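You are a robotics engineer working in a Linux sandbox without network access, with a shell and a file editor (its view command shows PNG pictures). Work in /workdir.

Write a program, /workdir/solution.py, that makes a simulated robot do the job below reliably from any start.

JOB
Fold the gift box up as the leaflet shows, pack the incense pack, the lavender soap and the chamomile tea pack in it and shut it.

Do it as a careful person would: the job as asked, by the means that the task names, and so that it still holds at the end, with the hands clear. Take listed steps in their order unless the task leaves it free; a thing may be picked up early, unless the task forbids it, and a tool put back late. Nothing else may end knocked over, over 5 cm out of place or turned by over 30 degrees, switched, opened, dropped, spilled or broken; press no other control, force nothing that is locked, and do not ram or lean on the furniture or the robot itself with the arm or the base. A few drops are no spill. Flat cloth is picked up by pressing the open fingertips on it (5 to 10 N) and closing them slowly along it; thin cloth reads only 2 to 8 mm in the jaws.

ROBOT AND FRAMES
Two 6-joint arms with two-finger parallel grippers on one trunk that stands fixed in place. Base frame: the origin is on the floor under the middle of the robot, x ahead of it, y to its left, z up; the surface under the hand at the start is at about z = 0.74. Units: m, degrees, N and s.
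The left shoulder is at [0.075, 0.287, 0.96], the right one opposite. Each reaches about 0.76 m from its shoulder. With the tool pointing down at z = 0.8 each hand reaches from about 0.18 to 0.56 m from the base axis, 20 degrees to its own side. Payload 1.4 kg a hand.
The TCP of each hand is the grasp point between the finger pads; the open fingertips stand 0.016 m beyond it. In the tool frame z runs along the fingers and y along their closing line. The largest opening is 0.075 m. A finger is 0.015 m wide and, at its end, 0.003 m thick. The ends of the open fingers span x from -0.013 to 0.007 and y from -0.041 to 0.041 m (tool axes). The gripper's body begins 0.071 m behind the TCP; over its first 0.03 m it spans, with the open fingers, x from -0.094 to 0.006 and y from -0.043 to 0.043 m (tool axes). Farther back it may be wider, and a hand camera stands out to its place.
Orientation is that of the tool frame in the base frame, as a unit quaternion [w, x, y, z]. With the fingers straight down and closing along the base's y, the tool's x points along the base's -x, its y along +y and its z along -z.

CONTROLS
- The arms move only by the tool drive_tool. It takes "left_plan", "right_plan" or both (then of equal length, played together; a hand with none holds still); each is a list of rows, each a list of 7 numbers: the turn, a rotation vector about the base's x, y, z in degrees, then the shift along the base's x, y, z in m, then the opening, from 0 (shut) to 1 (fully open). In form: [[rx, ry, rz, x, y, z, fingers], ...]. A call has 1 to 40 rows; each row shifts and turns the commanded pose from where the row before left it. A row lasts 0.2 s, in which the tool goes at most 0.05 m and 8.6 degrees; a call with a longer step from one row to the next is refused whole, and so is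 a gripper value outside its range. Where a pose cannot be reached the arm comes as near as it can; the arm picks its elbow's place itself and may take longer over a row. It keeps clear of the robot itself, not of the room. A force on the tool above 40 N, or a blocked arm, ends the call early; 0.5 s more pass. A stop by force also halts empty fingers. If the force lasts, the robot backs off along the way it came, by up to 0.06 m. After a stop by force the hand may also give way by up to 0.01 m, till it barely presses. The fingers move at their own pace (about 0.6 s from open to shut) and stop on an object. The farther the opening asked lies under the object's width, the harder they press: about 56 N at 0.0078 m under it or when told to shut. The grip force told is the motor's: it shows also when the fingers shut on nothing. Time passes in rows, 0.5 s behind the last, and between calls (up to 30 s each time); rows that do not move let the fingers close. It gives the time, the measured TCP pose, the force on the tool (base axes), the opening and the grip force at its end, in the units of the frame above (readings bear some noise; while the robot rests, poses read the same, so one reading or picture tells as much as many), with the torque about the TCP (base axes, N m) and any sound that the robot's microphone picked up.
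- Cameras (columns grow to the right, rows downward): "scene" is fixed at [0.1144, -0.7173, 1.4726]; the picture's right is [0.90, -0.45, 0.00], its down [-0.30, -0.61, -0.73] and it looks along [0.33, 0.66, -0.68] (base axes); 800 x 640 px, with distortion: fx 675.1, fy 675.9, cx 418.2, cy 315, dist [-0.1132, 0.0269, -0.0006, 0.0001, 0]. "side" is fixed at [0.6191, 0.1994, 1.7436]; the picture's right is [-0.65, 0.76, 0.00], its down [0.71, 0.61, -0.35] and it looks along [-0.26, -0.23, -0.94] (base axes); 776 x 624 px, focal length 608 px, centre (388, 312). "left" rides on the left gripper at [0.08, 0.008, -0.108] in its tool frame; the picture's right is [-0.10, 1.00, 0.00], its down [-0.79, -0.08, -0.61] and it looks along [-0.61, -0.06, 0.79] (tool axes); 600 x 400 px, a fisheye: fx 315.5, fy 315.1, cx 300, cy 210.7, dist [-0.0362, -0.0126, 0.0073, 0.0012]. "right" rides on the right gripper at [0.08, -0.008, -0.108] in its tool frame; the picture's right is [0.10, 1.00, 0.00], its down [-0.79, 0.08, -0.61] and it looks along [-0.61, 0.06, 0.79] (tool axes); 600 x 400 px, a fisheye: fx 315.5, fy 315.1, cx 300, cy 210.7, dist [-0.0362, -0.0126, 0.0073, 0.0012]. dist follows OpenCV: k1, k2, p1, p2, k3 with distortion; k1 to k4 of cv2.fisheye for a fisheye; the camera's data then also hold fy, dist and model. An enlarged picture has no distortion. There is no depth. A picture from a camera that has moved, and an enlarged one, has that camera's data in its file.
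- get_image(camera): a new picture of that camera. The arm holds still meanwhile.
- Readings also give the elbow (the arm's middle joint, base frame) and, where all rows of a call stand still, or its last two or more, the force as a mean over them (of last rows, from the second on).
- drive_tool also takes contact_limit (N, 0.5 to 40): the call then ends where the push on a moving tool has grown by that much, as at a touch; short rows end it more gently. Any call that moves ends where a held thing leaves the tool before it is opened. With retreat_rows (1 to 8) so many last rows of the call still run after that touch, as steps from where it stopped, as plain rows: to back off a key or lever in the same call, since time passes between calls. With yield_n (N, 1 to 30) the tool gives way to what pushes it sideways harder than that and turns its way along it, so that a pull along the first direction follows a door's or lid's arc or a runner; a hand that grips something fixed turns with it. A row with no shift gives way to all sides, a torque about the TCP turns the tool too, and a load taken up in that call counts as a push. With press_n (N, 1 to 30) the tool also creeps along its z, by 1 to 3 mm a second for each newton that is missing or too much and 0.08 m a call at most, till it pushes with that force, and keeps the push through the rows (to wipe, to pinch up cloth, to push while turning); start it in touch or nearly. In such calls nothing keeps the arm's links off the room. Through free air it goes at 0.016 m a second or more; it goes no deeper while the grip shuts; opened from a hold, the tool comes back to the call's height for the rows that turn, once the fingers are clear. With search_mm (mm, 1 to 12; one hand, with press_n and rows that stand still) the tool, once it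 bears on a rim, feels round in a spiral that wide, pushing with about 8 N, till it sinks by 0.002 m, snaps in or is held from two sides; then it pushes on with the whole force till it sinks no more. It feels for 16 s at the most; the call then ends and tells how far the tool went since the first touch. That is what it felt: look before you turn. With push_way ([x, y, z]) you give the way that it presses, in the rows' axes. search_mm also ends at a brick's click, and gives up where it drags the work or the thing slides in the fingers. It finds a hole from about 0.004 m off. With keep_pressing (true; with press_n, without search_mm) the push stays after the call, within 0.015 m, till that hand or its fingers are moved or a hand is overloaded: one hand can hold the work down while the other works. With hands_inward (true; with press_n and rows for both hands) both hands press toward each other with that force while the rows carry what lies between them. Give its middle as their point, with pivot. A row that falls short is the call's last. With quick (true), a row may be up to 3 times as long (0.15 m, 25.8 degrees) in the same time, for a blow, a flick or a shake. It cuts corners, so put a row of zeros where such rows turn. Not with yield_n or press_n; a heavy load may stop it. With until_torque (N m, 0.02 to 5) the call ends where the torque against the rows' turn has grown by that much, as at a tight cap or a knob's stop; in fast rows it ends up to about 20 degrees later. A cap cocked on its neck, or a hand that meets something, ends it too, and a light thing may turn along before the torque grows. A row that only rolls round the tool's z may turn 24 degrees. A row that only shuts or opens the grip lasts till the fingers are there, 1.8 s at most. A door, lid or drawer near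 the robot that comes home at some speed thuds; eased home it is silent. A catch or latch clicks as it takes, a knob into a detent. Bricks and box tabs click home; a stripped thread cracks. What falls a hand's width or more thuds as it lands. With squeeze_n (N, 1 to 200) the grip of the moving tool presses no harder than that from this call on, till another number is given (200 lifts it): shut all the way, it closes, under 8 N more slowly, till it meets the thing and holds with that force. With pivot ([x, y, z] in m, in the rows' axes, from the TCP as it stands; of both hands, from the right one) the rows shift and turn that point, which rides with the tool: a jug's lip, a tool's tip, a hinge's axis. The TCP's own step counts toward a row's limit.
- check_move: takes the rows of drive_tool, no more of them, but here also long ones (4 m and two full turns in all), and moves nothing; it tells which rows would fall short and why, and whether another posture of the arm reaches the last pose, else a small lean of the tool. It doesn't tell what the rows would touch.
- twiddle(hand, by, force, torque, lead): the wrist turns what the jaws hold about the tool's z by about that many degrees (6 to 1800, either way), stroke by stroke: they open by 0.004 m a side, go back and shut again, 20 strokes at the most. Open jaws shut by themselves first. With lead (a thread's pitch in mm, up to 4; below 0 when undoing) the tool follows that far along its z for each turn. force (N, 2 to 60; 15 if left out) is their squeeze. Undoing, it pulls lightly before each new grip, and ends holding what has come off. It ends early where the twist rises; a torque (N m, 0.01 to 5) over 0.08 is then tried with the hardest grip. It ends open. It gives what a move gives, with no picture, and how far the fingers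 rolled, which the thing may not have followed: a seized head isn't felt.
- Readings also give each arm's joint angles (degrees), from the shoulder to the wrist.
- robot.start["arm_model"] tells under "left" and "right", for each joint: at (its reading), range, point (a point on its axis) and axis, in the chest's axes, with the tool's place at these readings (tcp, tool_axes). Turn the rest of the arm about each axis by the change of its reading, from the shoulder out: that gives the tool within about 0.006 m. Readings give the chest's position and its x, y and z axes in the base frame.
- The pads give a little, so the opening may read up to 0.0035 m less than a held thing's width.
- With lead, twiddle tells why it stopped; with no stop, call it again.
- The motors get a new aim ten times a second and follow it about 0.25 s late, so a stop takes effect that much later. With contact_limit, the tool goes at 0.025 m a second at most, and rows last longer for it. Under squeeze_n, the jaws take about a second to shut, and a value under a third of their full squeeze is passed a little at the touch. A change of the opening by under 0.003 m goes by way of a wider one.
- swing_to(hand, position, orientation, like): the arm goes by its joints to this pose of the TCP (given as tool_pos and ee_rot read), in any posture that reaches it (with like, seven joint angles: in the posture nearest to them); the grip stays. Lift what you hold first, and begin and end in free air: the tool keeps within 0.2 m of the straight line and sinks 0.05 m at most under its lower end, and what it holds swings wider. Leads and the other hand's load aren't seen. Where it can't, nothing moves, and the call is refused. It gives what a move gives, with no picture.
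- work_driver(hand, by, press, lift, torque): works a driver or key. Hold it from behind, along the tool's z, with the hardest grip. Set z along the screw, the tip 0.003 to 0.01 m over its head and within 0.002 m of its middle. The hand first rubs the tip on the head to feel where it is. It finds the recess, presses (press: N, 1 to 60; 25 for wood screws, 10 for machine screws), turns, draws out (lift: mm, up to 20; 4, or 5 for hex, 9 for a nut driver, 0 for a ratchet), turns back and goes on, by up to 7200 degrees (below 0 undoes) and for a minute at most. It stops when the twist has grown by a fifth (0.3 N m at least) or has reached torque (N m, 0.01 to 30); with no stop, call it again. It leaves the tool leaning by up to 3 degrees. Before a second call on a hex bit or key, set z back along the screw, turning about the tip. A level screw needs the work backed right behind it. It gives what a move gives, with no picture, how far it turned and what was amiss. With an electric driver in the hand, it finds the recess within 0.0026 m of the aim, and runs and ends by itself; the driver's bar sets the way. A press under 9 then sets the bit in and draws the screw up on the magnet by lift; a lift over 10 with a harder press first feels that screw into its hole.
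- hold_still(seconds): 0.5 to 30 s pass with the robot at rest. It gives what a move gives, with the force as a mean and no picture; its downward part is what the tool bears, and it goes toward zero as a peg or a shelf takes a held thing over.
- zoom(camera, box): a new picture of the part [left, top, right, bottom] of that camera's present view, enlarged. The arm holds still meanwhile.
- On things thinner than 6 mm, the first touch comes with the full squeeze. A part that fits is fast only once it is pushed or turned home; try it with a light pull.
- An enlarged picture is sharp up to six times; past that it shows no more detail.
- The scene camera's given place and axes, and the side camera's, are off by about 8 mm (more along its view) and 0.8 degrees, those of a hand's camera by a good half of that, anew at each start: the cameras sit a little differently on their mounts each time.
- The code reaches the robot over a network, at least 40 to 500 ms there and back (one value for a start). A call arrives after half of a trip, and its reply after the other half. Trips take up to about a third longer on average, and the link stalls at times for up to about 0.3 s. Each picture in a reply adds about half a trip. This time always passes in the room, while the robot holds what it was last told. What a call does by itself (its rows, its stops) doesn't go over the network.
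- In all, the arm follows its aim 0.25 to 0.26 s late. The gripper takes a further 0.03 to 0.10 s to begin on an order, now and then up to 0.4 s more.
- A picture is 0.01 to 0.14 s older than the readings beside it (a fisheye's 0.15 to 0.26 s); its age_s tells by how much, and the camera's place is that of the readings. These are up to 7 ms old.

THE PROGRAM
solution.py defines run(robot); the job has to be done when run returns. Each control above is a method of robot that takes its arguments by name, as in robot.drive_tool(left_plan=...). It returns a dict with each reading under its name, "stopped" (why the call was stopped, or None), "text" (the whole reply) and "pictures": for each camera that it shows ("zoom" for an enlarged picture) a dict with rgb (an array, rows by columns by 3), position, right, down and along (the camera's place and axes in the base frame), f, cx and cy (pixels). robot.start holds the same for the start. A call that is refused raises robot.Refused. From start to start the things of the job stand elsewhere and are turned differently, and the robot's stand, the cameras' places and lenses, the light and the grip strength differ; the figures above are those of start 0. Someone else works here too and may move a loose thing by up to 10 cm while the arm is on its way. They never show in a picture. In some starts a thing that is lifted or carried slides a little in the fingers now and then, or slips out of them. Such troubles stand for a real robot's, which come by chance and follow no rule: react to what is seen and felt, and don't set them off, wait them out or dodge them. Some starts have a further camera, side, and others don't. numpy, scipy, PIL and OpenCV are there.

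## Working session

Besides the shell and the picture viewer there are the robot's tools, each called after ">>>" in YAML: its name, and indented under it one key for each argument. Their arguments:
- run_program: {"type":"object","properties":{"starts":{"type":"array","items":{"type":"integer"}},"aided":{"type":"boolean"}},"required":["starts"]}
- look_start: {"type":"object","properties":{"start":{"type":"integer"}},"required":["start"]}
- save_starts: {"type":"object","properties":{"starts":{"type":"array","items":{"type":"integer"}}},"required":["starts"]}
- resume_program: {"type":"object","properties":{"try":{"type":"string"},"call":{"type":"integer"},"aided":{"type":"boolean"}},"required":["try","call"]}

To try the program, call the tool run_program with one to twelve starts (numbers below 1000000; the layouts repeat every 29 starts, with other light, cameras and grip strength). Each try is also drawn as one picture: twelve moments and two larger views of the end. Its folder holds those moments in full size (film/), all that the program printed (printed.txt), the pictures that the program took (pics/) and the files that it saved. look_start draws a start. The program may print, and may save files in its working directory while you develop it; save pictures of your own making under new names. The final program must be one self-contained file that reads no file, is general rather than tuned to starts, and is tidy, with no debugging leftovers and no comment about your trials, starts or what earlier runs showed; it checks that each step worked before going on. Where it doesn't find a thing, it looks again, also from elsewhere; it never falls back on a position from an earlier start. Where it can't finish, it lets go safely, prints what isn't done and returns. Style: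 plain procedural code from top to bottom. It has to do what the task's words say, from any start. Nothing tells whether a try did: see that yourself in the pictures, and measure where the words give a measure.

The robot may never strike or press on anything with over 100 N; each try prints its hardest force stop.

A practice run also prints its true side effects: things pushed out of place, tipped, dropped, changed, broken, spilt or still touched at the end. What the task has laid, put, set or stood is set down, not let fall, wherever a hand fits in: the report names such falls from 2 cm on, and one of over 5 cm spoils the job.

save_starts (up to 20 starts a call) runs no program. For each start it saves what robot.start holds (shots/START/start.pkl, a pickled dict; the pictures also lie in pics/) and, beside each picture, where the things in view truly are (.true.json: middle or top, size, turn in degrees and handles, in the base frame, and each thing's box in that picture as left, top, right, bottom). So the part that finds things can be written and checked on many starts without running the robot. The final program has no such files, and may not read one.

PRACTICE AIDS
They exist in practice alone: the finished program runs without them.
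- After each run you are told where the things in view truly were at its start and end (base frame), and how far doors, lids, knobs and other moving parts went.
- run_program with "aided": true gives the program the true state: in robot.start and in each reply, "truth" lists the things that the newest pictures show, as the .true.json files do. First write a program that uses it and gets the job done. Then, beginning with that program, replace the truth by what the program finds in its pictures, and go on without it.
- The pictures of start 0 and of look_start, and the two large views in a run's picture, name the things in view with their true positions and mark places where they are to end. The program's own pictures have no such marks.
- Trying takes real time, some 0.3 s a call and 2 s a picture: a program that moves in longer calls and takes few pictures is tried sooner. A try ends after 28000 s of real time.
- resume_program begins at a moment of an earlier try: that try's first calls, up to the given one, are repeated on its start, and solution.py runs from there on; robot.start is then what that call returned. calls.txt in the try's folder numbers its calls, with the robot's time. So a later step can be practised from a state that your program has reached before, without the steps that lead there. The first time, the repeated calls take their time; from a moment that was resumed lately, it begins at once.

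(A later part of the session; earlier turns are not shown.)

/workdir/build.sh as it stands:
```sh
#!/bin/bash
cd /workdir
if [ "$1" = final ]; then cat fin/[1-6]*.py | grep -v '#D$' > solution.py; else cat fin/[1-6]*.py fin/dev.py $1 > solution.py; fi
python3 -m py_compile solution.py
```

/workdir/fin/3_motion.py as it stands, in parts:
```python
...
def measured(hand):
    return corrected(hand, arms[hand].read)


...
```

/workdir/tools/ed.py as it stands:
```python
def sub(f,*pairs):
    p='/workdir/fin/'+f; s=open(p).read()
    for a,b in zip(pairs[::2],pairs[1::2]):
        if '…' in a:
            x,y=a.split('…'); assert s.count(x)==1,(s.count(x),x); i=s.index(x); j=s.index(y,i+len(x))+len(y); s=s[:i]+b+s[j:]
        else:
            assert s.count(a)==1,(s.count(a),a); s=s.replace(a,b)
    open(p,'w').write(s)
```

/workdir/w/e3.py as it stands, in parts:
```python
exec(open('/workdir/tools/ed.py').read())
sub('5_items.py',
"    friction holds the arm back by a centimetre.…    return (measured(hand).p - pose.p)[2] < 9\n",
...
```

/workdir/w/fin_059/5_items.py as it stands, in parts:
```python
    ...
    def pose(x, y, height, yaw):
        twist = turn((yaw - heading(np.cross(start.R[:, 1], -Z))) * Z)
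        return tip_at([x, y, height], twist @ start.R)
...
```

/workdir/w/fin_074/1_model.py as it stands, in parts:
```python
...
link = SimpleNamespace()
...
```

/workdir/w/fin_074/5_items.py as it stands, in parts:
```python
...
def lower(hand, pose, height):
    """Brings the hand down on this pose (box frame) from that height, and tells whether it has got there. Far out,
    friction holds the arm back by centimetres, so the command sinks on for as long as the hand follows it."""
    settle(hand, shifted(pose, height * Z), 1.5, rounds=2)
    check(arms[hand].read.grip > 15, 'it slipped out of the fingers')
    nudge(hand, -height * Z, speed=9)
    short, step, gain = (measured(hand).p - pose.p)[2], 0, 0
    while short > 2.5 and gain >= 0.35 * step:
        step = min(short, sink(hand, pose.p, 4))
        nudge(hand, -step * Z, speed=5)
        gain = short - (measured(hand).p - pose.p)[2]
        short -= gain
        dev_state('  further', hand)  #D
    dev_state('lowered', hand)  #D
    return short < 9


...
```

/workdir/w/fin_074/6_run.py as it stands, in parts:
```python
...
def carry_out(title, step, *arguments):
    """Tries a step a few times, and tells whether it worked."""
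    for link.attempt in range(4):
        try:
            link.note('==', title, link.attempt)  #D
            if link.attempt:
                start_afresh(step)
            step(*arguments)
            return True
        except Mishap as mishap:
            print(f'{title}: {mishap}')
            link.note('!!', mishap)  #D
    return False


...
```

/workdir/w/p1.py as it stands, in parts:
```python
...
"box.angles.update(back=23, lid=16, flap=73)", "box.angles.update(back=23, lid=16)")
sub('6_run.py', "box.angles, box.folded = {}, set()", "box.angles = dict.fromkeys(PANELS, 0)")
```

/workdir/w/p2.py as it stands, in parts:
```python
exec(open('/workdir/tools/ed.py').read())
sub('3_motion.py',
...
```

```bash
cd /workdir; grep -h "item#.*near" runs/076_start146/log.txt | tail -4 | cut -c1-130; grep -h "item#.*near incense" runs/076_start159/log.txt | tail -1| cut -c1-130; echo; grep -B9 -A3 "force on the tool passed" runs/076_start146/log.txt | cut -c1-150; echo; grep -B6 "force on the tool passed" runs/068_start6/log.txt | cut -c1-150; echo; grep -B5 "!! the ear slid" runs/076_start157/log.txt | cut -c1-150; echo; awk '/== clear the lavender soap out of the way 0/{p=1} /== clear the chamo/{p=0} p' runs/076_start162/log.txt | grep -v survey | cut -c1-130
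```

```text
889 item#77 near lavende q0.59 at 414,-47,749,102 inbox 36,-20,9 err 3,-1,-4,-1
898 item#78 near chamomi q0.76 at 523,308,749,1 inbox 221,303,9 err -1,-2,-1,0
901 item#79 near chamomi q0.84 at 524,309,749,1 inbox 222,303,9 err 0,-1,-1,0
929 item#83 near chamomi q0.43 at 343,-62,753,103 inbox -36,-19,13 err 4,2,0,0
776 item#60 near incense q0.67 at 365,23,750,12 inbox 0,52,10 err -4,12,-3,1

216 look#33 l n69 b0.00 d 15,0,-1 t 0,1,-1 lag -10,0,5 side+68(64) est 344,-86,16 true 336,-97,19
237 dwell l w2.1 tip 72,34,19 e 1,-7,14 F 0,2,4 | rear+-29 back4 rear-4 ear+-29 side+148
243 jaws l w40.1 tip 91,42,26 e -1,0,1 F -2,2,0 | rear+-14 back0 rear-1 ear+-14 side+88
246 look#34 l n117 b0.00 d 3,4,1 t 0,-1,0 lag -2,1,-5 side-1(0) side+85(88) est 385,-92,-4 true 379,-95,-4
246 == fold the near side up 0
253 look#35 r n93 b0.00 d 4,-1,0 t 0,0,1 lag 2,0,1 est 382,-95,-4 true 379,-95,-4
256 look#36 r n77 b0.00 d 0,0,0 t 0,0,0 lag 0,0,0 est 379,-94,-5 true 379,-95,-4
260 down r w43.1 tip -118,-154,0 e 1,-1,2 F 0,1,6 | 
266 look#37 r n77 b0.00 d 0,-1,0 t 0,0,0 lag 0,-1,-1 est 379,-94,-5 true 379,-95,-4
269 STOP stopped in row 4 (right hand): the force on the tool passed its limit at 40
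270 !! the arm met something
270 == fold the near side up 1
295 find_box [927, 925] est 374,-101,-5 true 380,-95,-4

339 look#43 l n117 b0.00 d -3,3,-1 t 0,-1,0 side-0(0) side+85(89) est 371,-100,-1 true 374,-102,0
339 == fold the near side up 0
346 look#44 r n71 b0.00 d -1,-2,0 t 1,0,-1 est 374,-104,-1 true 374,-102,0
350 look#45 r n65 b0.00 d 0,-1,0 t 0,0,0 est 371,-97,1 true 374,-102,0
355 down r w42.5 tip -117,-154,1 e 0,0,1 F 0,-1,6 | 
359 look#46 r n68 b0.00 d 0,-1,0 t 0,0,0 est 371,-97,1 true 374,-102,0
361 STOP stopped in row 3 (right hand): the force on the tool passed its limit at 40

313 look#39 r n67 b0.01 d 1,2,0 t 0,0,0 lag 1,2,-1 est 349,-82,17 true 349,-84,17
319 down r w43.5 tip 116,-142,-1 e 2,-1,7 F 0,0,2 | 
319 height -0.17
321 jaws r w31.6 tip 113,-142,-1 e -1,-1,7 F -2,0,3 | 
321 STOP stopped in row 8 (right hand): the held thing left the tool; the commanded 
326 !! the ear slid out of the fingers
--
518 height 2.35
524 look#59 r n79 b0.00 d -1,1,1 t -1,0,0 lag -1,0,-2 est 389,-94,-2 true 390,-96,-2
530 down r w42.6 tip -114,-141,-1 e 0,0,2 F 1,-1,5 | 
530 height -0.22
532 jaws r w0.0 tip -114,-141,-1 e 0,0,2 F -1,0,4 | 
532 !! the ear slid out of the fingers

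110 == clear the lavender soap out of the way 0
116 item#21 near lavende q0.77 at 654,266,751,98 inbox 293,303,11 err 10,10,1,-5
119 item#22 near lavende q0.65 at 651,255,753,-82 inbox 287,292,13 err 7,-1,3,-5
122 item#23 near lavende q0.76 at 655,255,752,99 inbox 291,292,12 err 11,-1,2,-4
128   further l w74.9 tip 292,291,14 e 3,-2,19 F -8,0,7 | 
128 lowered l w74.9 tip 292,291,14 e 3,-2,19 F -8,0,7 | 
128 !! a finger landed on something
128 == clear the lavender soap out of the way 1
150 find_box [1022, 1020] est 436,-83,14 true 437,-92,13
157 look#28 r n186 b0.00 d 4,14,2 t 0,0,1 lag 1,0,3 est 436,-83,14 true 437,-92,13
167 item#29 near lavende q0.74 at 654,269,751,100 inbox 295,308,11 err 9,12,1,-4
170 item#30 near lavende q0.68 at 654,260,752,101 inbox 292,299,12 err 9,3,2,-3
175   further l w74.8 tip 294,298,12 e 5,1,6 F 2,1,0 | 
175 lowered l w74.8 tip 294,298,12 e 5,1,6 F 2,1,0 | 
179 jaws l w46.5 tip 293,298,11 e 4,0,5 F 3,1,1 | 
189   further l w45.9 tip 273,355,20 e 10,-2,14 F -4,0,4 | 
189 lowered l w45.9 tip 273,355,20 e 10,-2,14 F -4,0,4 | 
189 !! it has come down on something
189 == clear the lavender soap out of the way 2
190 jaws l w61.8 tip 273,356,20 e 10,-1,13 F -2,0,2 | 
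212 find_box [1304, 1305] est 436,-92,13 true 437,-92,13
219 look#35 r n182 b0.00 d 0,4,2 t 0,0,0 lag 2,0,2 est 436,-92,13 true 437,-92,13
```

```bash
cd /workdir; cp -r fin w/fin_076; cat > /tmp/e.py <<'E'
exec(open('/workdir/tools/ed.py').read())
sub('5_items.py',"""    short, step, gain = (measured(hand).p - pose.p)[2], 0, 0
    while short > 2.5 and gain >= 0.35 * step:""","""    short, stalls = (measured(hand).p - pose.p)[2], 0
    while short > 2.5 and stalls < (3 if short > 6 else 1):""",
"""        short -= gain
""","""        short -= gain
        stalls += gain < 0.35 * step
""")
sub('6_run.py',"for link.attempt in range(4):","for link.attempt in range(6):")
E
python3 /tmp/e.py; cat w/x_short.py; cat > w/x_park.py <<'E'

_co=carry_out
def carry_out(title,*a):
    if title.startswith('fold the far side'): return False
    return _co(title,*a)
E
./build.sh w/x_park.py
```

```text
UNTIL='ears'; SKIP=()
FAIL={}
_check=check
def check(c,msg):
    if FAIL.get(msg,0)>0 and c: FAIL[msg]-=1; raise Mishap('FORCED '+msg)
    _check(c,msg)
_co=carry_out
def carry_out(title,step,*a):
    if UNTIL in title: return False
    if any(k in title for k in SKIP): return True
    if 'near side' in title: FAIL['the side did not rise']=1
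    return _co(title,step,*a)
```

>>> run_program:
  starts: [46,75,162,191,220]
  aided: true

```text
start 46: the program ran to its end; ended at 229 s after 135 calls; force stops 0; side effects: none; picture: runs/077_start46/film.png
truly, at the start (base frame, m): gift box middle [0.437, -0.092, 0.741], turned 13.0 degrees; incense pack middle [0.551, -0.36, 0.75], turned 59.0 degrees; gift box inside top [0.437, -0.091, 0.743], turned 13.0 degrees; lavender soap middle [0.644, 0.256, 0.75], turned 103.0 degrees; chamomile tea pack middle [0.477, 0.294, 0.75], turned 168.0 degrees; gift box left side middle [0.325, -0.119, 0.741], turned to 0.0 degrees (shut 90.0, open 0.0); gift box left lid wing middle [0.287, 0.087, 0.741], turned to 0.0 degrees (shut 90.0, open 0.0); gift box left front ear middle [0.35, -0.223, 0.741], turned to -0.0 degrees (shut 90.0, open 0.0); gift box lid middle [0.39, 0.108, 0.741], turned to 0.0 degrees (shut 90.0, open 0.0); gift box lid flap middle [0.368, 0.202, 0.741], turned to 0.0 degrees (shut 90.0, open 0.0); gift box front wall middle [0.462, -0.195, 0.741], turned to -0.0 degrees (shut 90.0, open 0.0); gift box wall top middle [0.468, -0.222, 0.741], turned to -0.0 degrees (shut 90.0, open 0.0); gift box left back ear middle [0.301, -0.016, 0.741], turned to 0.0 degrees (shut 90.0, open 0.0); gift box back wall middle [0.413, 0.011, 0.741], turned to -0.0 degrees (shut 90.0, open 0.0); gift box inner wall middle [0.474, -0.248, 0.741], turned to 0.0 degrees (shut 90.0, open 0.0); gift box right lid wing middle [0.492, 0.136, 0.741], turned to 0.0 degrees (shut 90.0, open 0.0)
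truly, at the end (base frame, m): gift box middle [0.437, -0.092, 0.741], turned 13.0 degrees; incense pack middle [0.579, -0.401, 0.75], turned -11.0 degrees; gift box inside top [0.437, -0.091, 0.743], turned 13.0 degrees; lavender soap middle [0.62, 0.339, 0.75], turned -179.0 degrees; chamomile tea pack middle [0.49, 0.337, 0.75], turned -173.0 degrees; gift box left front ear middle [0.35, -0.223, 0.741], turned to -0.0 degrees (shut 90.0, open 0.0); gift box lid flap middle [0.368, 0.202, 0.741], turned to 0.0 degrees (shut 90.0, open 0.0); gift box inner wall middle [0.474, -0.248, 0.741], turned to 0.0 degrees (shut 90.0, open 0.0); gift box wall top middle [0.468, -0.222, 0.741], turned to -0.0 degrees (shut 90.0, open 0.0); gift box left side middle [0.325, -0.119, 0.741], turned to 0.0 degrees (shut 90.0, open 0.0); gift box front wall middle [0.462, -0.195, 0.741], turned to -0.0 degrees (shut 90.0, open 0.0); gift box lid middle [0.39, 0.108, 0.741], turned to 0.0 degrees (shut 90.0, open 0.0); gift box left lid wing middle [0.287, 0.087, 0.741], turned to 0.0 degrees (shut 90.0, open 0.0); gift box right lid wing middle [0.492, 0.136, 0.741], turned to 0.0 degrees (shut 90.0, open 0.0); gift box left back ear middle [0.301, -0.016, 0.741], turned to 0.0 degrees (shut 90.0, open 0.0); gift box right front ear middle [0.574, -0.17, 0.741], turned to -0.0 degrees (shut 90.0, open 0.0)
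truly, parts that move: gift box left side turns from 90 (shut) to 0 (open) degrees: 0 at the start, 0 to 0 on the way, 0 at the end; gift box left lid wing turns from 90 (shut) to 0 (open) degrees: 0 at the start, 0 to 0 on the way, 0 at the end; gift box left front ear turns from 90 (shut) to 0 (open) degrees: -0 at the start, -0 to -0 on the way, -0 at the end; gift box lid turns from 90 (shut) to 0 (open) degrees: 0 at the start, 0 to 0 on the way, 0 at the end; gift box lid flap turns from 90 (shut) to 0 (open) degrees: 0 at the start, 0 to 0 on the way, 0 at the end; gift box front wall turns from 90 (shut) to 0 (open) degrees: -0 at the start, -0 to -0 on the way, -0 at the end; gift box wall top turns from 90 (shut) to 0 (open) degrees: -0 at the start, -0 to -0 on the way, -0 at the end; gift box left back ear turns from 90 (shut) to 0 (open) degrees: 0 at the start, 0 to 0 on the way, 0 at the end
clear the lavender soap out of the way: it has come down on something
Not done: fold the far side up; fold the near side up; fold the ears in; fold and lock the front wall; raise the back wall; fold the near wing; fold the far wing; fold the flap; set the box down for packing; pack the incense pack; pack the lavender soap; pack the chamomile tea pack; shut the lid

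start 75: the program ran to its end; ended at 246 s after 139 calls; force stops 0; side effects: none; picture: runs/077_start75/film.png
truly, at the start (base frame, m): gift box middle [0.437, -0.092, 0.741], turned 13.0 degrees; incense pack middle [0.551, -0.36, 0.75], turned 59.0 degrees; gift box inside top [0.437, -0.091, 0.743], turned 13.0 degrees; lavender soap middle [0.644, 0.256, 0.75], turned 103.0 degrees; chamomile tea pack middle [0.477, 0.294, 0.75], turned 168.0 degrees; gift box left lid wing middle [0.287, 0.087, 0.741], turned to 0.0 degrees (shut 90.0, open 0.0); gift box left side middle [0.325, -0.119, 0.741], turned to 0.0 degrees (shut 90.0, open 0.0); gift box left front ear middle [0.35, -0.223, 0.741], turned to -0.0 degrees (shut 90.0, open 0.0); gift box lid middle [0.39, 0.108, 0.741], turned to 0.0 degrees (shut 90.0, open 0.0); gift box lid flap middle [0.368, 0.202, 0.741], turned to 0.0 degrees (shut 90.0, open 0.0); gift box front wall middle [0.462, -0.195, 0.741], turned to -0.0 degrees (shut 90.0, open 0.0); gift box wall top middle [0.468, -0.222, 0.741], turned to -0.0 degrees (shut 90.0, open 0.0); gift box left back ear middle [0.301, -0.016, 0.741], turned to 0.0 degrees (shut 90.0, open 0.0); gift box inner wall middle [0.474, -0.248, 0.741], turned to 0.0 degrees (shut 90.0, open 0.0); gift box back wall middle [0.413, 0.011, 0.741], turned to -0.0 degrees (shut 90.0, open 0.0); gift box right lid wing middle [0.492, 0.136, 0.741], turned to 0.0 degrees (shut 90.0, open 0.0)
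truly, at the end (base frame, m): gift box middle [0.437, -0.092, 0.741], turned 13.0 degrees; incense pack middle [0.581, -0.401, 0.75], turned -11.0 degrees; gift box inside top [0.437, -0.091, 0.743], turned 13.0 degrees; lavender soap middle [0.636, 0.369, 0.75], turned -174.0 degrees; chamomile tea pack middle [0.401, 0.363, 0.75], turned -165.0 degrees; gift box left front ear middle [0.35, -0.223, 0.741], turned to -0.0 degrees (shut 90.0, open 0.0); gift box lid flap middle [0.368, 0.202, 0.741], turned to 0.0 degrees (shut 90.0, open 0.0); gift box inner wall middle [0.474, -0.248, 0.741], turned to 0.0 degrees (shut 90.0, open 0.0); gift box wall top middle [0.468, -0.222, 0.741], turned to -0.0 degrees (shut 90.0, open 0.0); gift box front wall middle [0.462, -0.195, 0.741], turned to -0.0 degrees (shut 90.0, open 0.0); gift box left side middle [0.325, -0.119, 0.741], turned to 0.0 degrees (shut 90.0, open 0.0); gift box left lid wing middle [0.287, 0.087, 0.741], turned to 0.0 degrees (shut 90.0, open 0.0); gift box lid middle [0.39, 0.108, 0.741], turned to 0.0 degrees (shut 90.0, open 0.0); gift box right lid wing middle [0.492, 0.136, 0.741], turned to 0.0 degrees (shut 90.0, open 0.0); gift box left back ear middle [0.301, -0.016, 0.741], turned to 0.0 degrees (shut 90.0, open 0.0); gift box right front ear middle [0.574, -0.17, 0.741], turned to -0.0 degrees (shut 90.0, open 0.0)
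truly, parts that move: gift box left lid wing turns from 90 (shut) to 0 (open) degrees: 0 at the start, 0 to 0 on the way, 0 at the end; gift box left side turns from 90 (shut) to 0 (open) degrees: 0 at the start, 0 to 0 on the way, 0 at the end; gift box left front ear turns from 90 (shut) to 0 (open) degrees: -0 at the start, -0 to -0 on the way, -0 at the end; gift box lid turns from 90 (shut) to 0 (open) degrees: 0 at the start, 0 to 0 on the way, 0 at the end; gift box lid flap turns from 90 (shut) to 0 (open) degrees: 0 at the start, 0 to 0 on the way, 0 at the end; gift box front wall turns from 90 (shut) to 0 (open) degrees: -0 at the start, -0 to -0 on the way, -0 at the end; gift box wall top turns from 90 (shut) to 0 (open) degrees: -0 at the start, -0 to -0 on the way, -0 at the end; gift box left back ear turns from 90 (shut) to 0 (open) degrees: 0 at the start, 0 to 0 on the way, 0 at the end
clear the lavender soap out of the way: it has come down on something
Not done: fold the far side up; fold the near side up; fold the ears in; fold and lock the front wall; raise the back wall; fold the near wing; fold the far wing; fold the flap; set the box down for packing; pack the incense pack; pack the lavender soap; pack the chamomile tea pack; shut the lid

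start 162: the program ran to its end; ended at 216 s after 133 calls; force stops 0; side effects: none; picture: runs/077_start162/film.png
truly, at the start (base frame, m): gift box middle [0.437, -0.092, 0.741], turned 13.0 degrees; incense pack middle [0.551, -0.36, 0.75], turned 59.0 degrees; gift box inside top [0.437, -0.091, 0.743], turned 13.0 degrees; lavender soap middle [0.644, 0.256, 0.75], turned 103.0 degrees; chamomile tea pack middle [0.477, 0.294, 0.75], turned 168.0 degrees; gift box lid flap middle [0.368, 0.202, 0.741], turned to 0.0 degrees (shut 90.0, open 0.0); gift box left lid wing middle [0.287, 0.087, 0.741], turned to 0.0 degrees (shut 90.0, open 0.0); gift box lid middle [0.39, 0.108, 0.741], turned to 0.0 degrees (shut 90.0, open 0.0); gift box left back ear middle [0.301, -0.016, 0.741], turned to 0.0 degrees (shut 90.0, open 0.0); teal t-shirt middle [0.409, -0.772, 0.789]; gift box back wall middle [0.413, 0.011, 0.741], turned to -0.0 degrees (shut 90.0, open 0.0); gift box right lid wing middle [0.492, 0.136, 0.741], turned to 0.0 degrees (shut 90.0, open 0.0); rope basket middle [0.417, -0.795, 0.78], turned -90.0 degrees; gift box right back ear middle [0.526, 0.037, 0.741], turned to 0.0 degrees (shut 90.0, open 0.0); gift box left side middle [0.325, -0.119, 0.741], turned to 0.0 degrees (shut 90.0, open 0.0); gift box left front ear middle [0.35, -0.223, 0.741], turned to -0.0 degrees (shut 90.0, open 0.0)
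truly, at the end (base frame, m): gift box middle [0.437, -0.092, 0.741], turned 13.0 degrees; incense pack middle [0.578, -0.401, 0.75], turned -11.0 degrees; gift box inside top [0.437, -0.091, 0.743], turned 13.0 degrees; lavender soap middle [0.631, 0.369, 0.75], turned -173.0 degrees; chamomile tea pack middle [0.516, 0.31, 0.75], turned -175.0 degrees; gift box lid flap middle [0.368, 0.202, 0.741], turned to 0.0 degrees (shut 90.0, open 0.0); gift box left front ear middle [0.35, -0.223, 0.741], turned to -0.0 degrees (shut 90.0, open 0.0); gift box left lid wing middle [0.287, 0.087, 0.741], turned to 0.0 degrees (shut 90.0, open 0.0); gift box inner wall middle [0.474, -0.248, 0.741], turned to 0.0 degrees (shut 90.0, open 0.0); gift box wall top middle [0.468, -0.222, 0.741], turned to -0.0 degrees (shut 90.0, open 0.0); gift box lid middle [0.39, 0.108, 0.741], turned to 0.0 degrees (shut 90.0, open 0.0); gift box left side middle [0.325, -0.119, 0.741], turned to 0.0 degrees (shut 90.0, open 0.0); gift box front wall middle [0.462, -0.195, 0.741], turned to -0.0 degrees (shut 90.0, open 0.0); gift box right lid wing middle [0.492, 0.136, 0.741], turned to 0.0 degrees (shut 90.0, open 0.0); gift box left back ear middle [0.301, -0.016, 0.741], turned to 0.0 degrees (shut 90.0, open 0.0); gift box back wall middle [0.413, 0.011, 0.741], turned to -0.0 degrees (shut 90.0, open 0.0)
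truly, parts that move: gift box lid flap turns from 90 (shut) to 0 (open) degrees: 0 at the start, 0 to 0 on the way, 0 at the end; gift box left lid wing turns from 90 (shut) to 0 (open) degrees: 0 at the start, 0 to 0 on the way, 0 at the end; gift box lid turns from 90 (shut) to 0 (open) degrees: 0 at the start, 0 to 0 on the way, 0 at the end; gift box left back ear turns from 90 (shut) to 0 (open) degrees: 0 at the start, 0 to 0 on the way, 0 at the end; gift box back wall turns from 90 (shut) to 0 (open) degrees: -0 at the start, -0 to -0 on the way, -0 at the end; gift box right lid wing turns from 90 (shut) to 0 (open) degrees: 0 at the start, 0 to 0 on the way, 0 at the end; gift box right back ear turns from 90 (shut) to 0 (open) degrees: 0 at the start, 0 to 0 on the way, 0 at the end; gift box left side turns from 90 (shut) to 0 (open) degrees: 0 at the start, 0 to 0 on the way, 0 at the end
clear the lavender soap out of the way: it has come down on something
Not done: fold the far side up; fold the near side up; fold the ears in; fold and lock the front wall; raise the back wall; fold the near wing; fold the far wing; fold the flap; set the box down for packing; pack the incense pack; pack the lavender soap; pack the chamomile tea pack; shut the lid

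start 191: the program ran to its end; ended at 206 s after 135 calls; force stops 0; side effects: none; picture: runs/077_start191/film.png
truly, at the start (base frame, m): gift box middle [0.437, -0.092, 0.741], turned 13.0 degrees; incense pack middle [0.551, -0.36, 0.75], turned 59.0 degrees; gift box inside top [0.437, -0.091, 0.743], turned 13.0 degrees; lavender soap middle [0.644, 0.256, 0.75], turned 103.0 degrees; chamomile tea pack middle [0.477, 0.294, 0.75], turned 168.0 degrees; teal t-shirt middle [0.409, -0.772, 0.789]; rope basket middle [0.417, -0.795, 0.78], turned -90.0 degrees; gift box lid flap middle [0.368, 0.202, 0.741], turned to 0.0 degrees (shut 90.0, open 0.0); gift box left front ear middle [0.35, -0.223, 0.741], turned to -0.0 degrees (shut 90.0, open 0.0); gift box inner wall middle [0.474, -0.248, 0.741], turned to 0.0 degrees (shut 90.0, open 0.0); gift box wall top middle [0.468, -0.222, 0.741], turned to -0.0 degrees (shut 90.0, open 0.0); gift box front wall middle [0.462, -0.195, 0.741], turned to -0.0 degrees (shut 90.0, open 0.0); gift box left lid wing middle [0.287, 0.087, 0.741], turned to 0.0 degrees (shut 90.0, open 0.0); gift box lid middle [0.39, 0.108, 0.741], turned to 0.0 degrees (shut 90.0, open 0.0)
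truly, at the end (base frame, m): gift box middle [0.437, -0.092, 0.741], turned 13.0 degrees; incense pack middle [0.582, -0.401, 0.75], turned -11.0 degrees; gift box inside top [0.437, -0.091, 0.743], turned 13.0 degrees; lavender soap middle [0.63, 0.31, 0.75], turned -178.0 degrees; chamomile tea pack middle [0.49, 0.336, 0.75], turned -173.0 degrees; gift box left front ear middle [0.35, -0.223, 0.741], turned to -0.0 degrees (shut 90.0, open 0.0); gift box lid flap middle [0.368, 0.202, 0.741], turned to 0.0 degrees (shut 90.0, open 0.0); gift box inner wall middle [0.474, -0.248, 0.741], turned to 0.0 degrees (shut 90.0, open 0.0); gift box wall top middle [0.468, -0.222, 0.741], turned to -0.0 degrees (shut 90.0, open 0.0); gift box left side middle [0.325, -0.119, 0.741], turned to 0.0 degrees (shut 90.0, open 0.0); gift box front wall middle [0.462, -0.195, 0.741], turned to -0.0 degrees (shut 90.0, open 0.0); gift box left lid wing middle [0.287, 0.087, 0.741], turned to 0.0 degrees (shut 90.0, open 0.0); gift box lid middle [0.39, 0.108, 0.741], turned to 0.0 degrees (shut 90.0, open 0.0); gift box right lid wing middle [0.492, 0.136, 0.741], turned to 0.0 degrees (shut 90.0, open 0.0); gift box left back ear middle [0.301, -0.016, 0.741], turned to 0.0 degrees (shut 90.0, open 0.0); gift box right front ear middle [0.574, -0.17, 0.741], turned to -0.0 degrees (shut 90.0, open 0.0)
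truly, parts that move: gift box lid flap turns from 90 (shut) to 0 (open) degrees: 0 at the start, 0 to 0 on the way, 0 at the end; gift box left front ear turns from 90 (shut) to 0 (open) degrees: -0 at the start, -0 to -0 on the way, -0 at the end; gift box inner wall turns from 90 (shut) to 0 (open) degrees: 0 at the start, 0 to 0 on the way, 0 at the end; gift box wall top turns from 90 (shut) to 0 (open) degrees: -0 at the start, -0 to -0 on the way, -0 at the end; gift box front wall turns from 90 (shut) to 0 (open) degrees: -0 at the start, -0 to -0 on the way, -0 at the end; gift box left lid wing turns from 90 (shut) to 0 (open) degrees: 0 at the start, 0 to 0 on the way, 0 at the end; gift box lid turns from 90 (shut) to 0 (open) degrees: 0 at the start, 0 to 0 on the way, 0 at the end; gift box left side turns from 90 (shut) to 0 (open) degrees: 0 at the start, 0 to 0 on the way, 0 at the end
clear the lavender soap out of the way: it has come down on something
Not done: fold the far side up; fold the near side up; fold the ears in; fold and lock the front wall; raise the back wall; fold the near wing; fold the far wing; fold the flap; set the box down for packing; pack the incense pack; pack the lavender soap; pack the chamomile tea pack; shut the lid

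start 220: the program ran to its end; ended at 239 s after 134 calls; force stops 0; side effects: none; picture: runs/077_start220/film.png
truly, at the start (base frame, m): gift box middle [0.437, -0.092, 0.741], turned 13.0 degrees; incense pack middle [0.551, -0.36, 0.75], turned 59.0 degrees; gift box inside top [0.437, -0.091, 0.743], turned 13.0 degrees; lavender soap middle [0.644, 0.256, 0.75], turned 103.0 degrees; chamomile tea pack middle [0.477, 0.294, 0.75], turned 168.0 degrees; gift box left side middle [0.325, -0.119, 0.741], turned to 0.0 degrees (shut 90.0, open 0.0); gift box left front ear middle [0.35, -0.223, 0.741], turned to -0.0 degrees (shut 90.0, open 0.0); gift box front wall middle [0.462, -0.195, 0.741], turned to -0.0 degrees (shut 90.0, open 0.0); gift box wall top middle [0.468, -0.222, 0.741], turned to -0.0 degrees (shut 90.0, open 0.0); gift box inner wall middle [0.474, -0.248, 0.741], turned to 0.0 degrees (shut 90.0, open 0.0); gift box left back ear middle [0.301, -0.016, 0.741], turned to 0.0 degrees (shut 90.0, open 0.0); gift box back wall middle [0.413, 0.011, 0.741], turned to -0.0 degrees (shut 90.0, open 0.0); gift box right side middle [0.55, -0.066, 0.741], turned to 0.0 degrees (shut 90.0, open 0.0); gift box right front ear middle [0.574, -0.17, 0.741], turned to -0.0 degrees (shut 90.0, open 0.0); gift box left lid wing middle [0.287, 0.087, 0.741], turned to 0.0 degrees (shut 90.0, open 0.0); gift box right back ear middle [0.526, 0.037, 0.741], turned to 0.0 degrees (shut 90.0, open 0.0)
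truly, at the end (base frame, m): gift box middle [0.437, -0.092, 0.741], turned 13.0 degrees; incense pack middle [0.578, -0.401, 0.75], turned -11.0 degrees; gift box inside top [0.437, -0.091, 0.743], turned 13.0 degrees; lavender soap middle [0.62, 0.31, 0.75], turned -177.0 degrees; chamomile tea pack middle [0.49, 0.336, 0.75], turned -171.0 degrees; gift box left front ear middle [0.35, -0.223, 0.741], turned to -0.0 degrees (shut 90.0, open 0.0); gift box lid flap middle [0.368, 0.202, 0.741], turned to 0.0 degrees (shut 90.0, open 0.0); gift box inner wall middle [0.474, -0.248, 0.741], turned to 0.0 degrees (shut 90.0, open 0.0); gift box wall top middle [0.468, -0.222, 0.741], turned to -0.0 degrees (shut 90.0, open 0.0); gift box left side middle [0.325, -0.119, 0.741], turned to 0.0 degrees (shut 90.0, open 0.0); gift box front wall middle [0.462, -0.195, 0.741], turned to -0.0 degrees (shut 90.0, open 0.0); gift box lid middle [0.39, 0.108, 0.741], turned to 0.0 degrees (shut 90.0, open 0.0); gift box left lid wing middle [0.287, 0.087, 0.741], turned to 0.0 degrees (shut 90.0, open 0.0); gift box right lid wing middle [0.492, 0.136, 0.741], turned to 0.0 degrees (shut 90.0, open 0.0); gift box left back ear middle [0.301, -0.016, 0.741], turned to 0.0 degrees (shut 90.0, open 0.0); gift box right front ear middle [0.574, -0.17, 0.741], turned to -0.0 degrees (shut 90.0, open 0.0)
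truly, parts that move: gift box left side turns from 90 (shut) to 0 (open) degrees: 0 at the start, 0 to 0 on the way, 0 at the end; gift box left front ear turns from 90 (shut) to 0 (open) degrees: -0 at the start, -0 to -0 on the way, -0 at the end; gift box front wall turns from 90 (shut) to 0 (open) degrees: -0 at the start, -0 to -0 on the way, -0 at the end; gift box wall top turns from 90 (shut) to 0 (open) degrees: -0 at the start, -0 to -0 on the way, -0 at the end; gift box inner wall turns from 90 (shut) to 0 (open) degrees: 0 at the start, 0 to 0 on the way, 0 at the end; gift box left back ear turns from 90 (shut) to 0 (open) degrees: 0 at the start, 0 to 0 on the way, 0 at the end; gift box back wall turns from 90 (shut) to 0 (open) degrees: -0 at the start, -0 to -0 on the way, -0 at the end; gift box right side turns from 90 (shut) to 0 (open) degrees: 0 at the start, 0 to 0 on the way, 0 at the end
clear the lavender soap out of the way: it has come down on something
Not done: fold the far side up; fold the near side up; fold the ears in; fold and lock the front wall; raise the back wall; fold the near wing; fold the far wing; fold the flap; set the box down for packing; pack the incense pack; pack the lavender soap; pack the chamomile tea pack; shut the lid
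```

```bash
cd /workdir; ls; ls runs | tail -20; cat build.sh; wc -l fin/*
```

```text
__pycache__
build.sh
fin
log.pkl
log.txt
mk.sh
pics
runs
shots
solution.py
src
start0
tools
v
w
075_start118
075_start119
075_start120
076_start146
076_start149
076_start151
076_start152
076_start153
076_start154
076_start155
076_start156
076_start157
076_start158
076_start159
076_start162
077_start162
077_start191
077_start220
077_start46
077_start75
#!/bin/bash
cd /workdir
if [ "$1" = final ]; then cat fin/[1-6]*.py | grep -v '#D$' > solution.py; else cat fin/[1-6]*.py fin/dev.py $1 > solution.py; fi
python3 -m py_compile solution.py
  162 fin/1_model.py
  320 fin/2_vision.py
  306 fin/3_motion.py
  663 fin/4_box.py
  274 fin/5_items.py
   56 fin/6_run.py
   43 fin/dev.py
 1824 total
run 043: pusher on sides too soft (30 mm lag at 6 N; reached 124; near side missed) -> use pinch-rotate for big creases. Ear push with holder OK (128->74). Drag converges slowly (slips 40%, lag 15 mm). tools/refit.py 043 "[-3]". tools/opt2.py = search helpers using steps.py.
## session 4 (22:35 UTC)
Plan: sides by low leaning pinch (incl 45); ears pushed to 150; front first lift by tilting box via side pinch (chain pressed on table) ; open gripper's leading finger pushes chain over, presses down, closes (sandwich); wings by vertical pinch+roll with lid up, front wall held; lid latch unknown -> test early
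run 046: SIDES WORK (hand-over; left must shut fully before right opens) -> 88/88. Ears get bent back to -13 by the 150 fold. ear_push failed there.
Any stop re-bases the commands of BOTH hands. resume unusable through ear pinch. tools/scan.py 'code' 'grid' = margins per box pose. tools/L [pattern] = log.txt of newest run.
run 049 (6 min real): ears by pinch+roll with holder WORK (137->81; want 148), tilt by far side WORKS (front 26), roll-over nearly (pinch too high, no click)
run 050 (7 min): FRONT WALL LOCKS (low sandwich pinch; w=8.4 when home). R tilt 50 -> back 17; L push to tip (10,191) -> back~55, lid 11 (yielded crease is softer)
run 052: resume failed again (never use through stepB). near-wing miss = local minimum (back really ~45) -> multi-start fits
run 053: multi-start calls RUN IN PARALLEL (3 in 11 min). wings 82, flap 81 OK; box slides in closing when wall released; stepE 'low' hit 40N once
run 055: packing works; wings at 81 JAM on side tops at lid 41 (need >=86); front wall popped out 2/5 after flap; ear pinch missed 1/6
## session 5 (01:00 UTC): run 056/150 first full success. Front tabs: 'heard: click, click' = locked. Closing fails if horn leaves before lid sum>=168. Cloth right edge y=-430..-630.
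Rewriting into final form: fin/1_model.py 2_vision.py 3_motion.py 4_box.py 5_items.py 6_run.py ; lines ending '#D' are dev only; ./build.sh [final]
fin/*.py written (untested) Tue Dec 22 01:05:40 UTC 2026
tools/dry2.py START [skip|retry] = dry run of fin/
tools/V RUN idx.. = overlay of logged views
tools/ed.py: sub(file, old, new, ...) ('a…b' = span)
## session 6 (02:20 UTC..): added crease silhouettes to edge fit (counts x3), ANYWHERE wide look, per-hand bias calibrate(), wide drag spots, stroke_inner_wall, shove, carry_in with put-back, ROOM checks. MOVE="{'inc':(x,y,yaw)}" env for dry2.
run 059 (aided): 4,7,8,13 OK; 2 (box moved by other to 284,19 -> can't follow path), 6 (soap near plate), 10 (ear) failed
session 7 (04:00): deeper first ear try, by_edge toggle, lookouts 185/-115
065 was an unaided diagnostic that crashed (KeyError) - always use aided for diagnostics
run 068 (aided): 2,6,14-19 all OK (way_in planner, packing yaw 12)
run 069 (aided): 32-34,36-42 OK; 29 (blank fits), 30 (tea not seen) FAILED on colours
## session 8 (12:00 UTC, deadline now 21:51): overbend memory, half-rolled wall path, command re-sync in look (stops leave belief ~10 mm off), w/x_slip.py
075: front-wall retry (guide_inner_wall) 10/10 after two forced aborts
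076: nominal aided 12/12. then lower(): 3 stalls; 6 attempts
```

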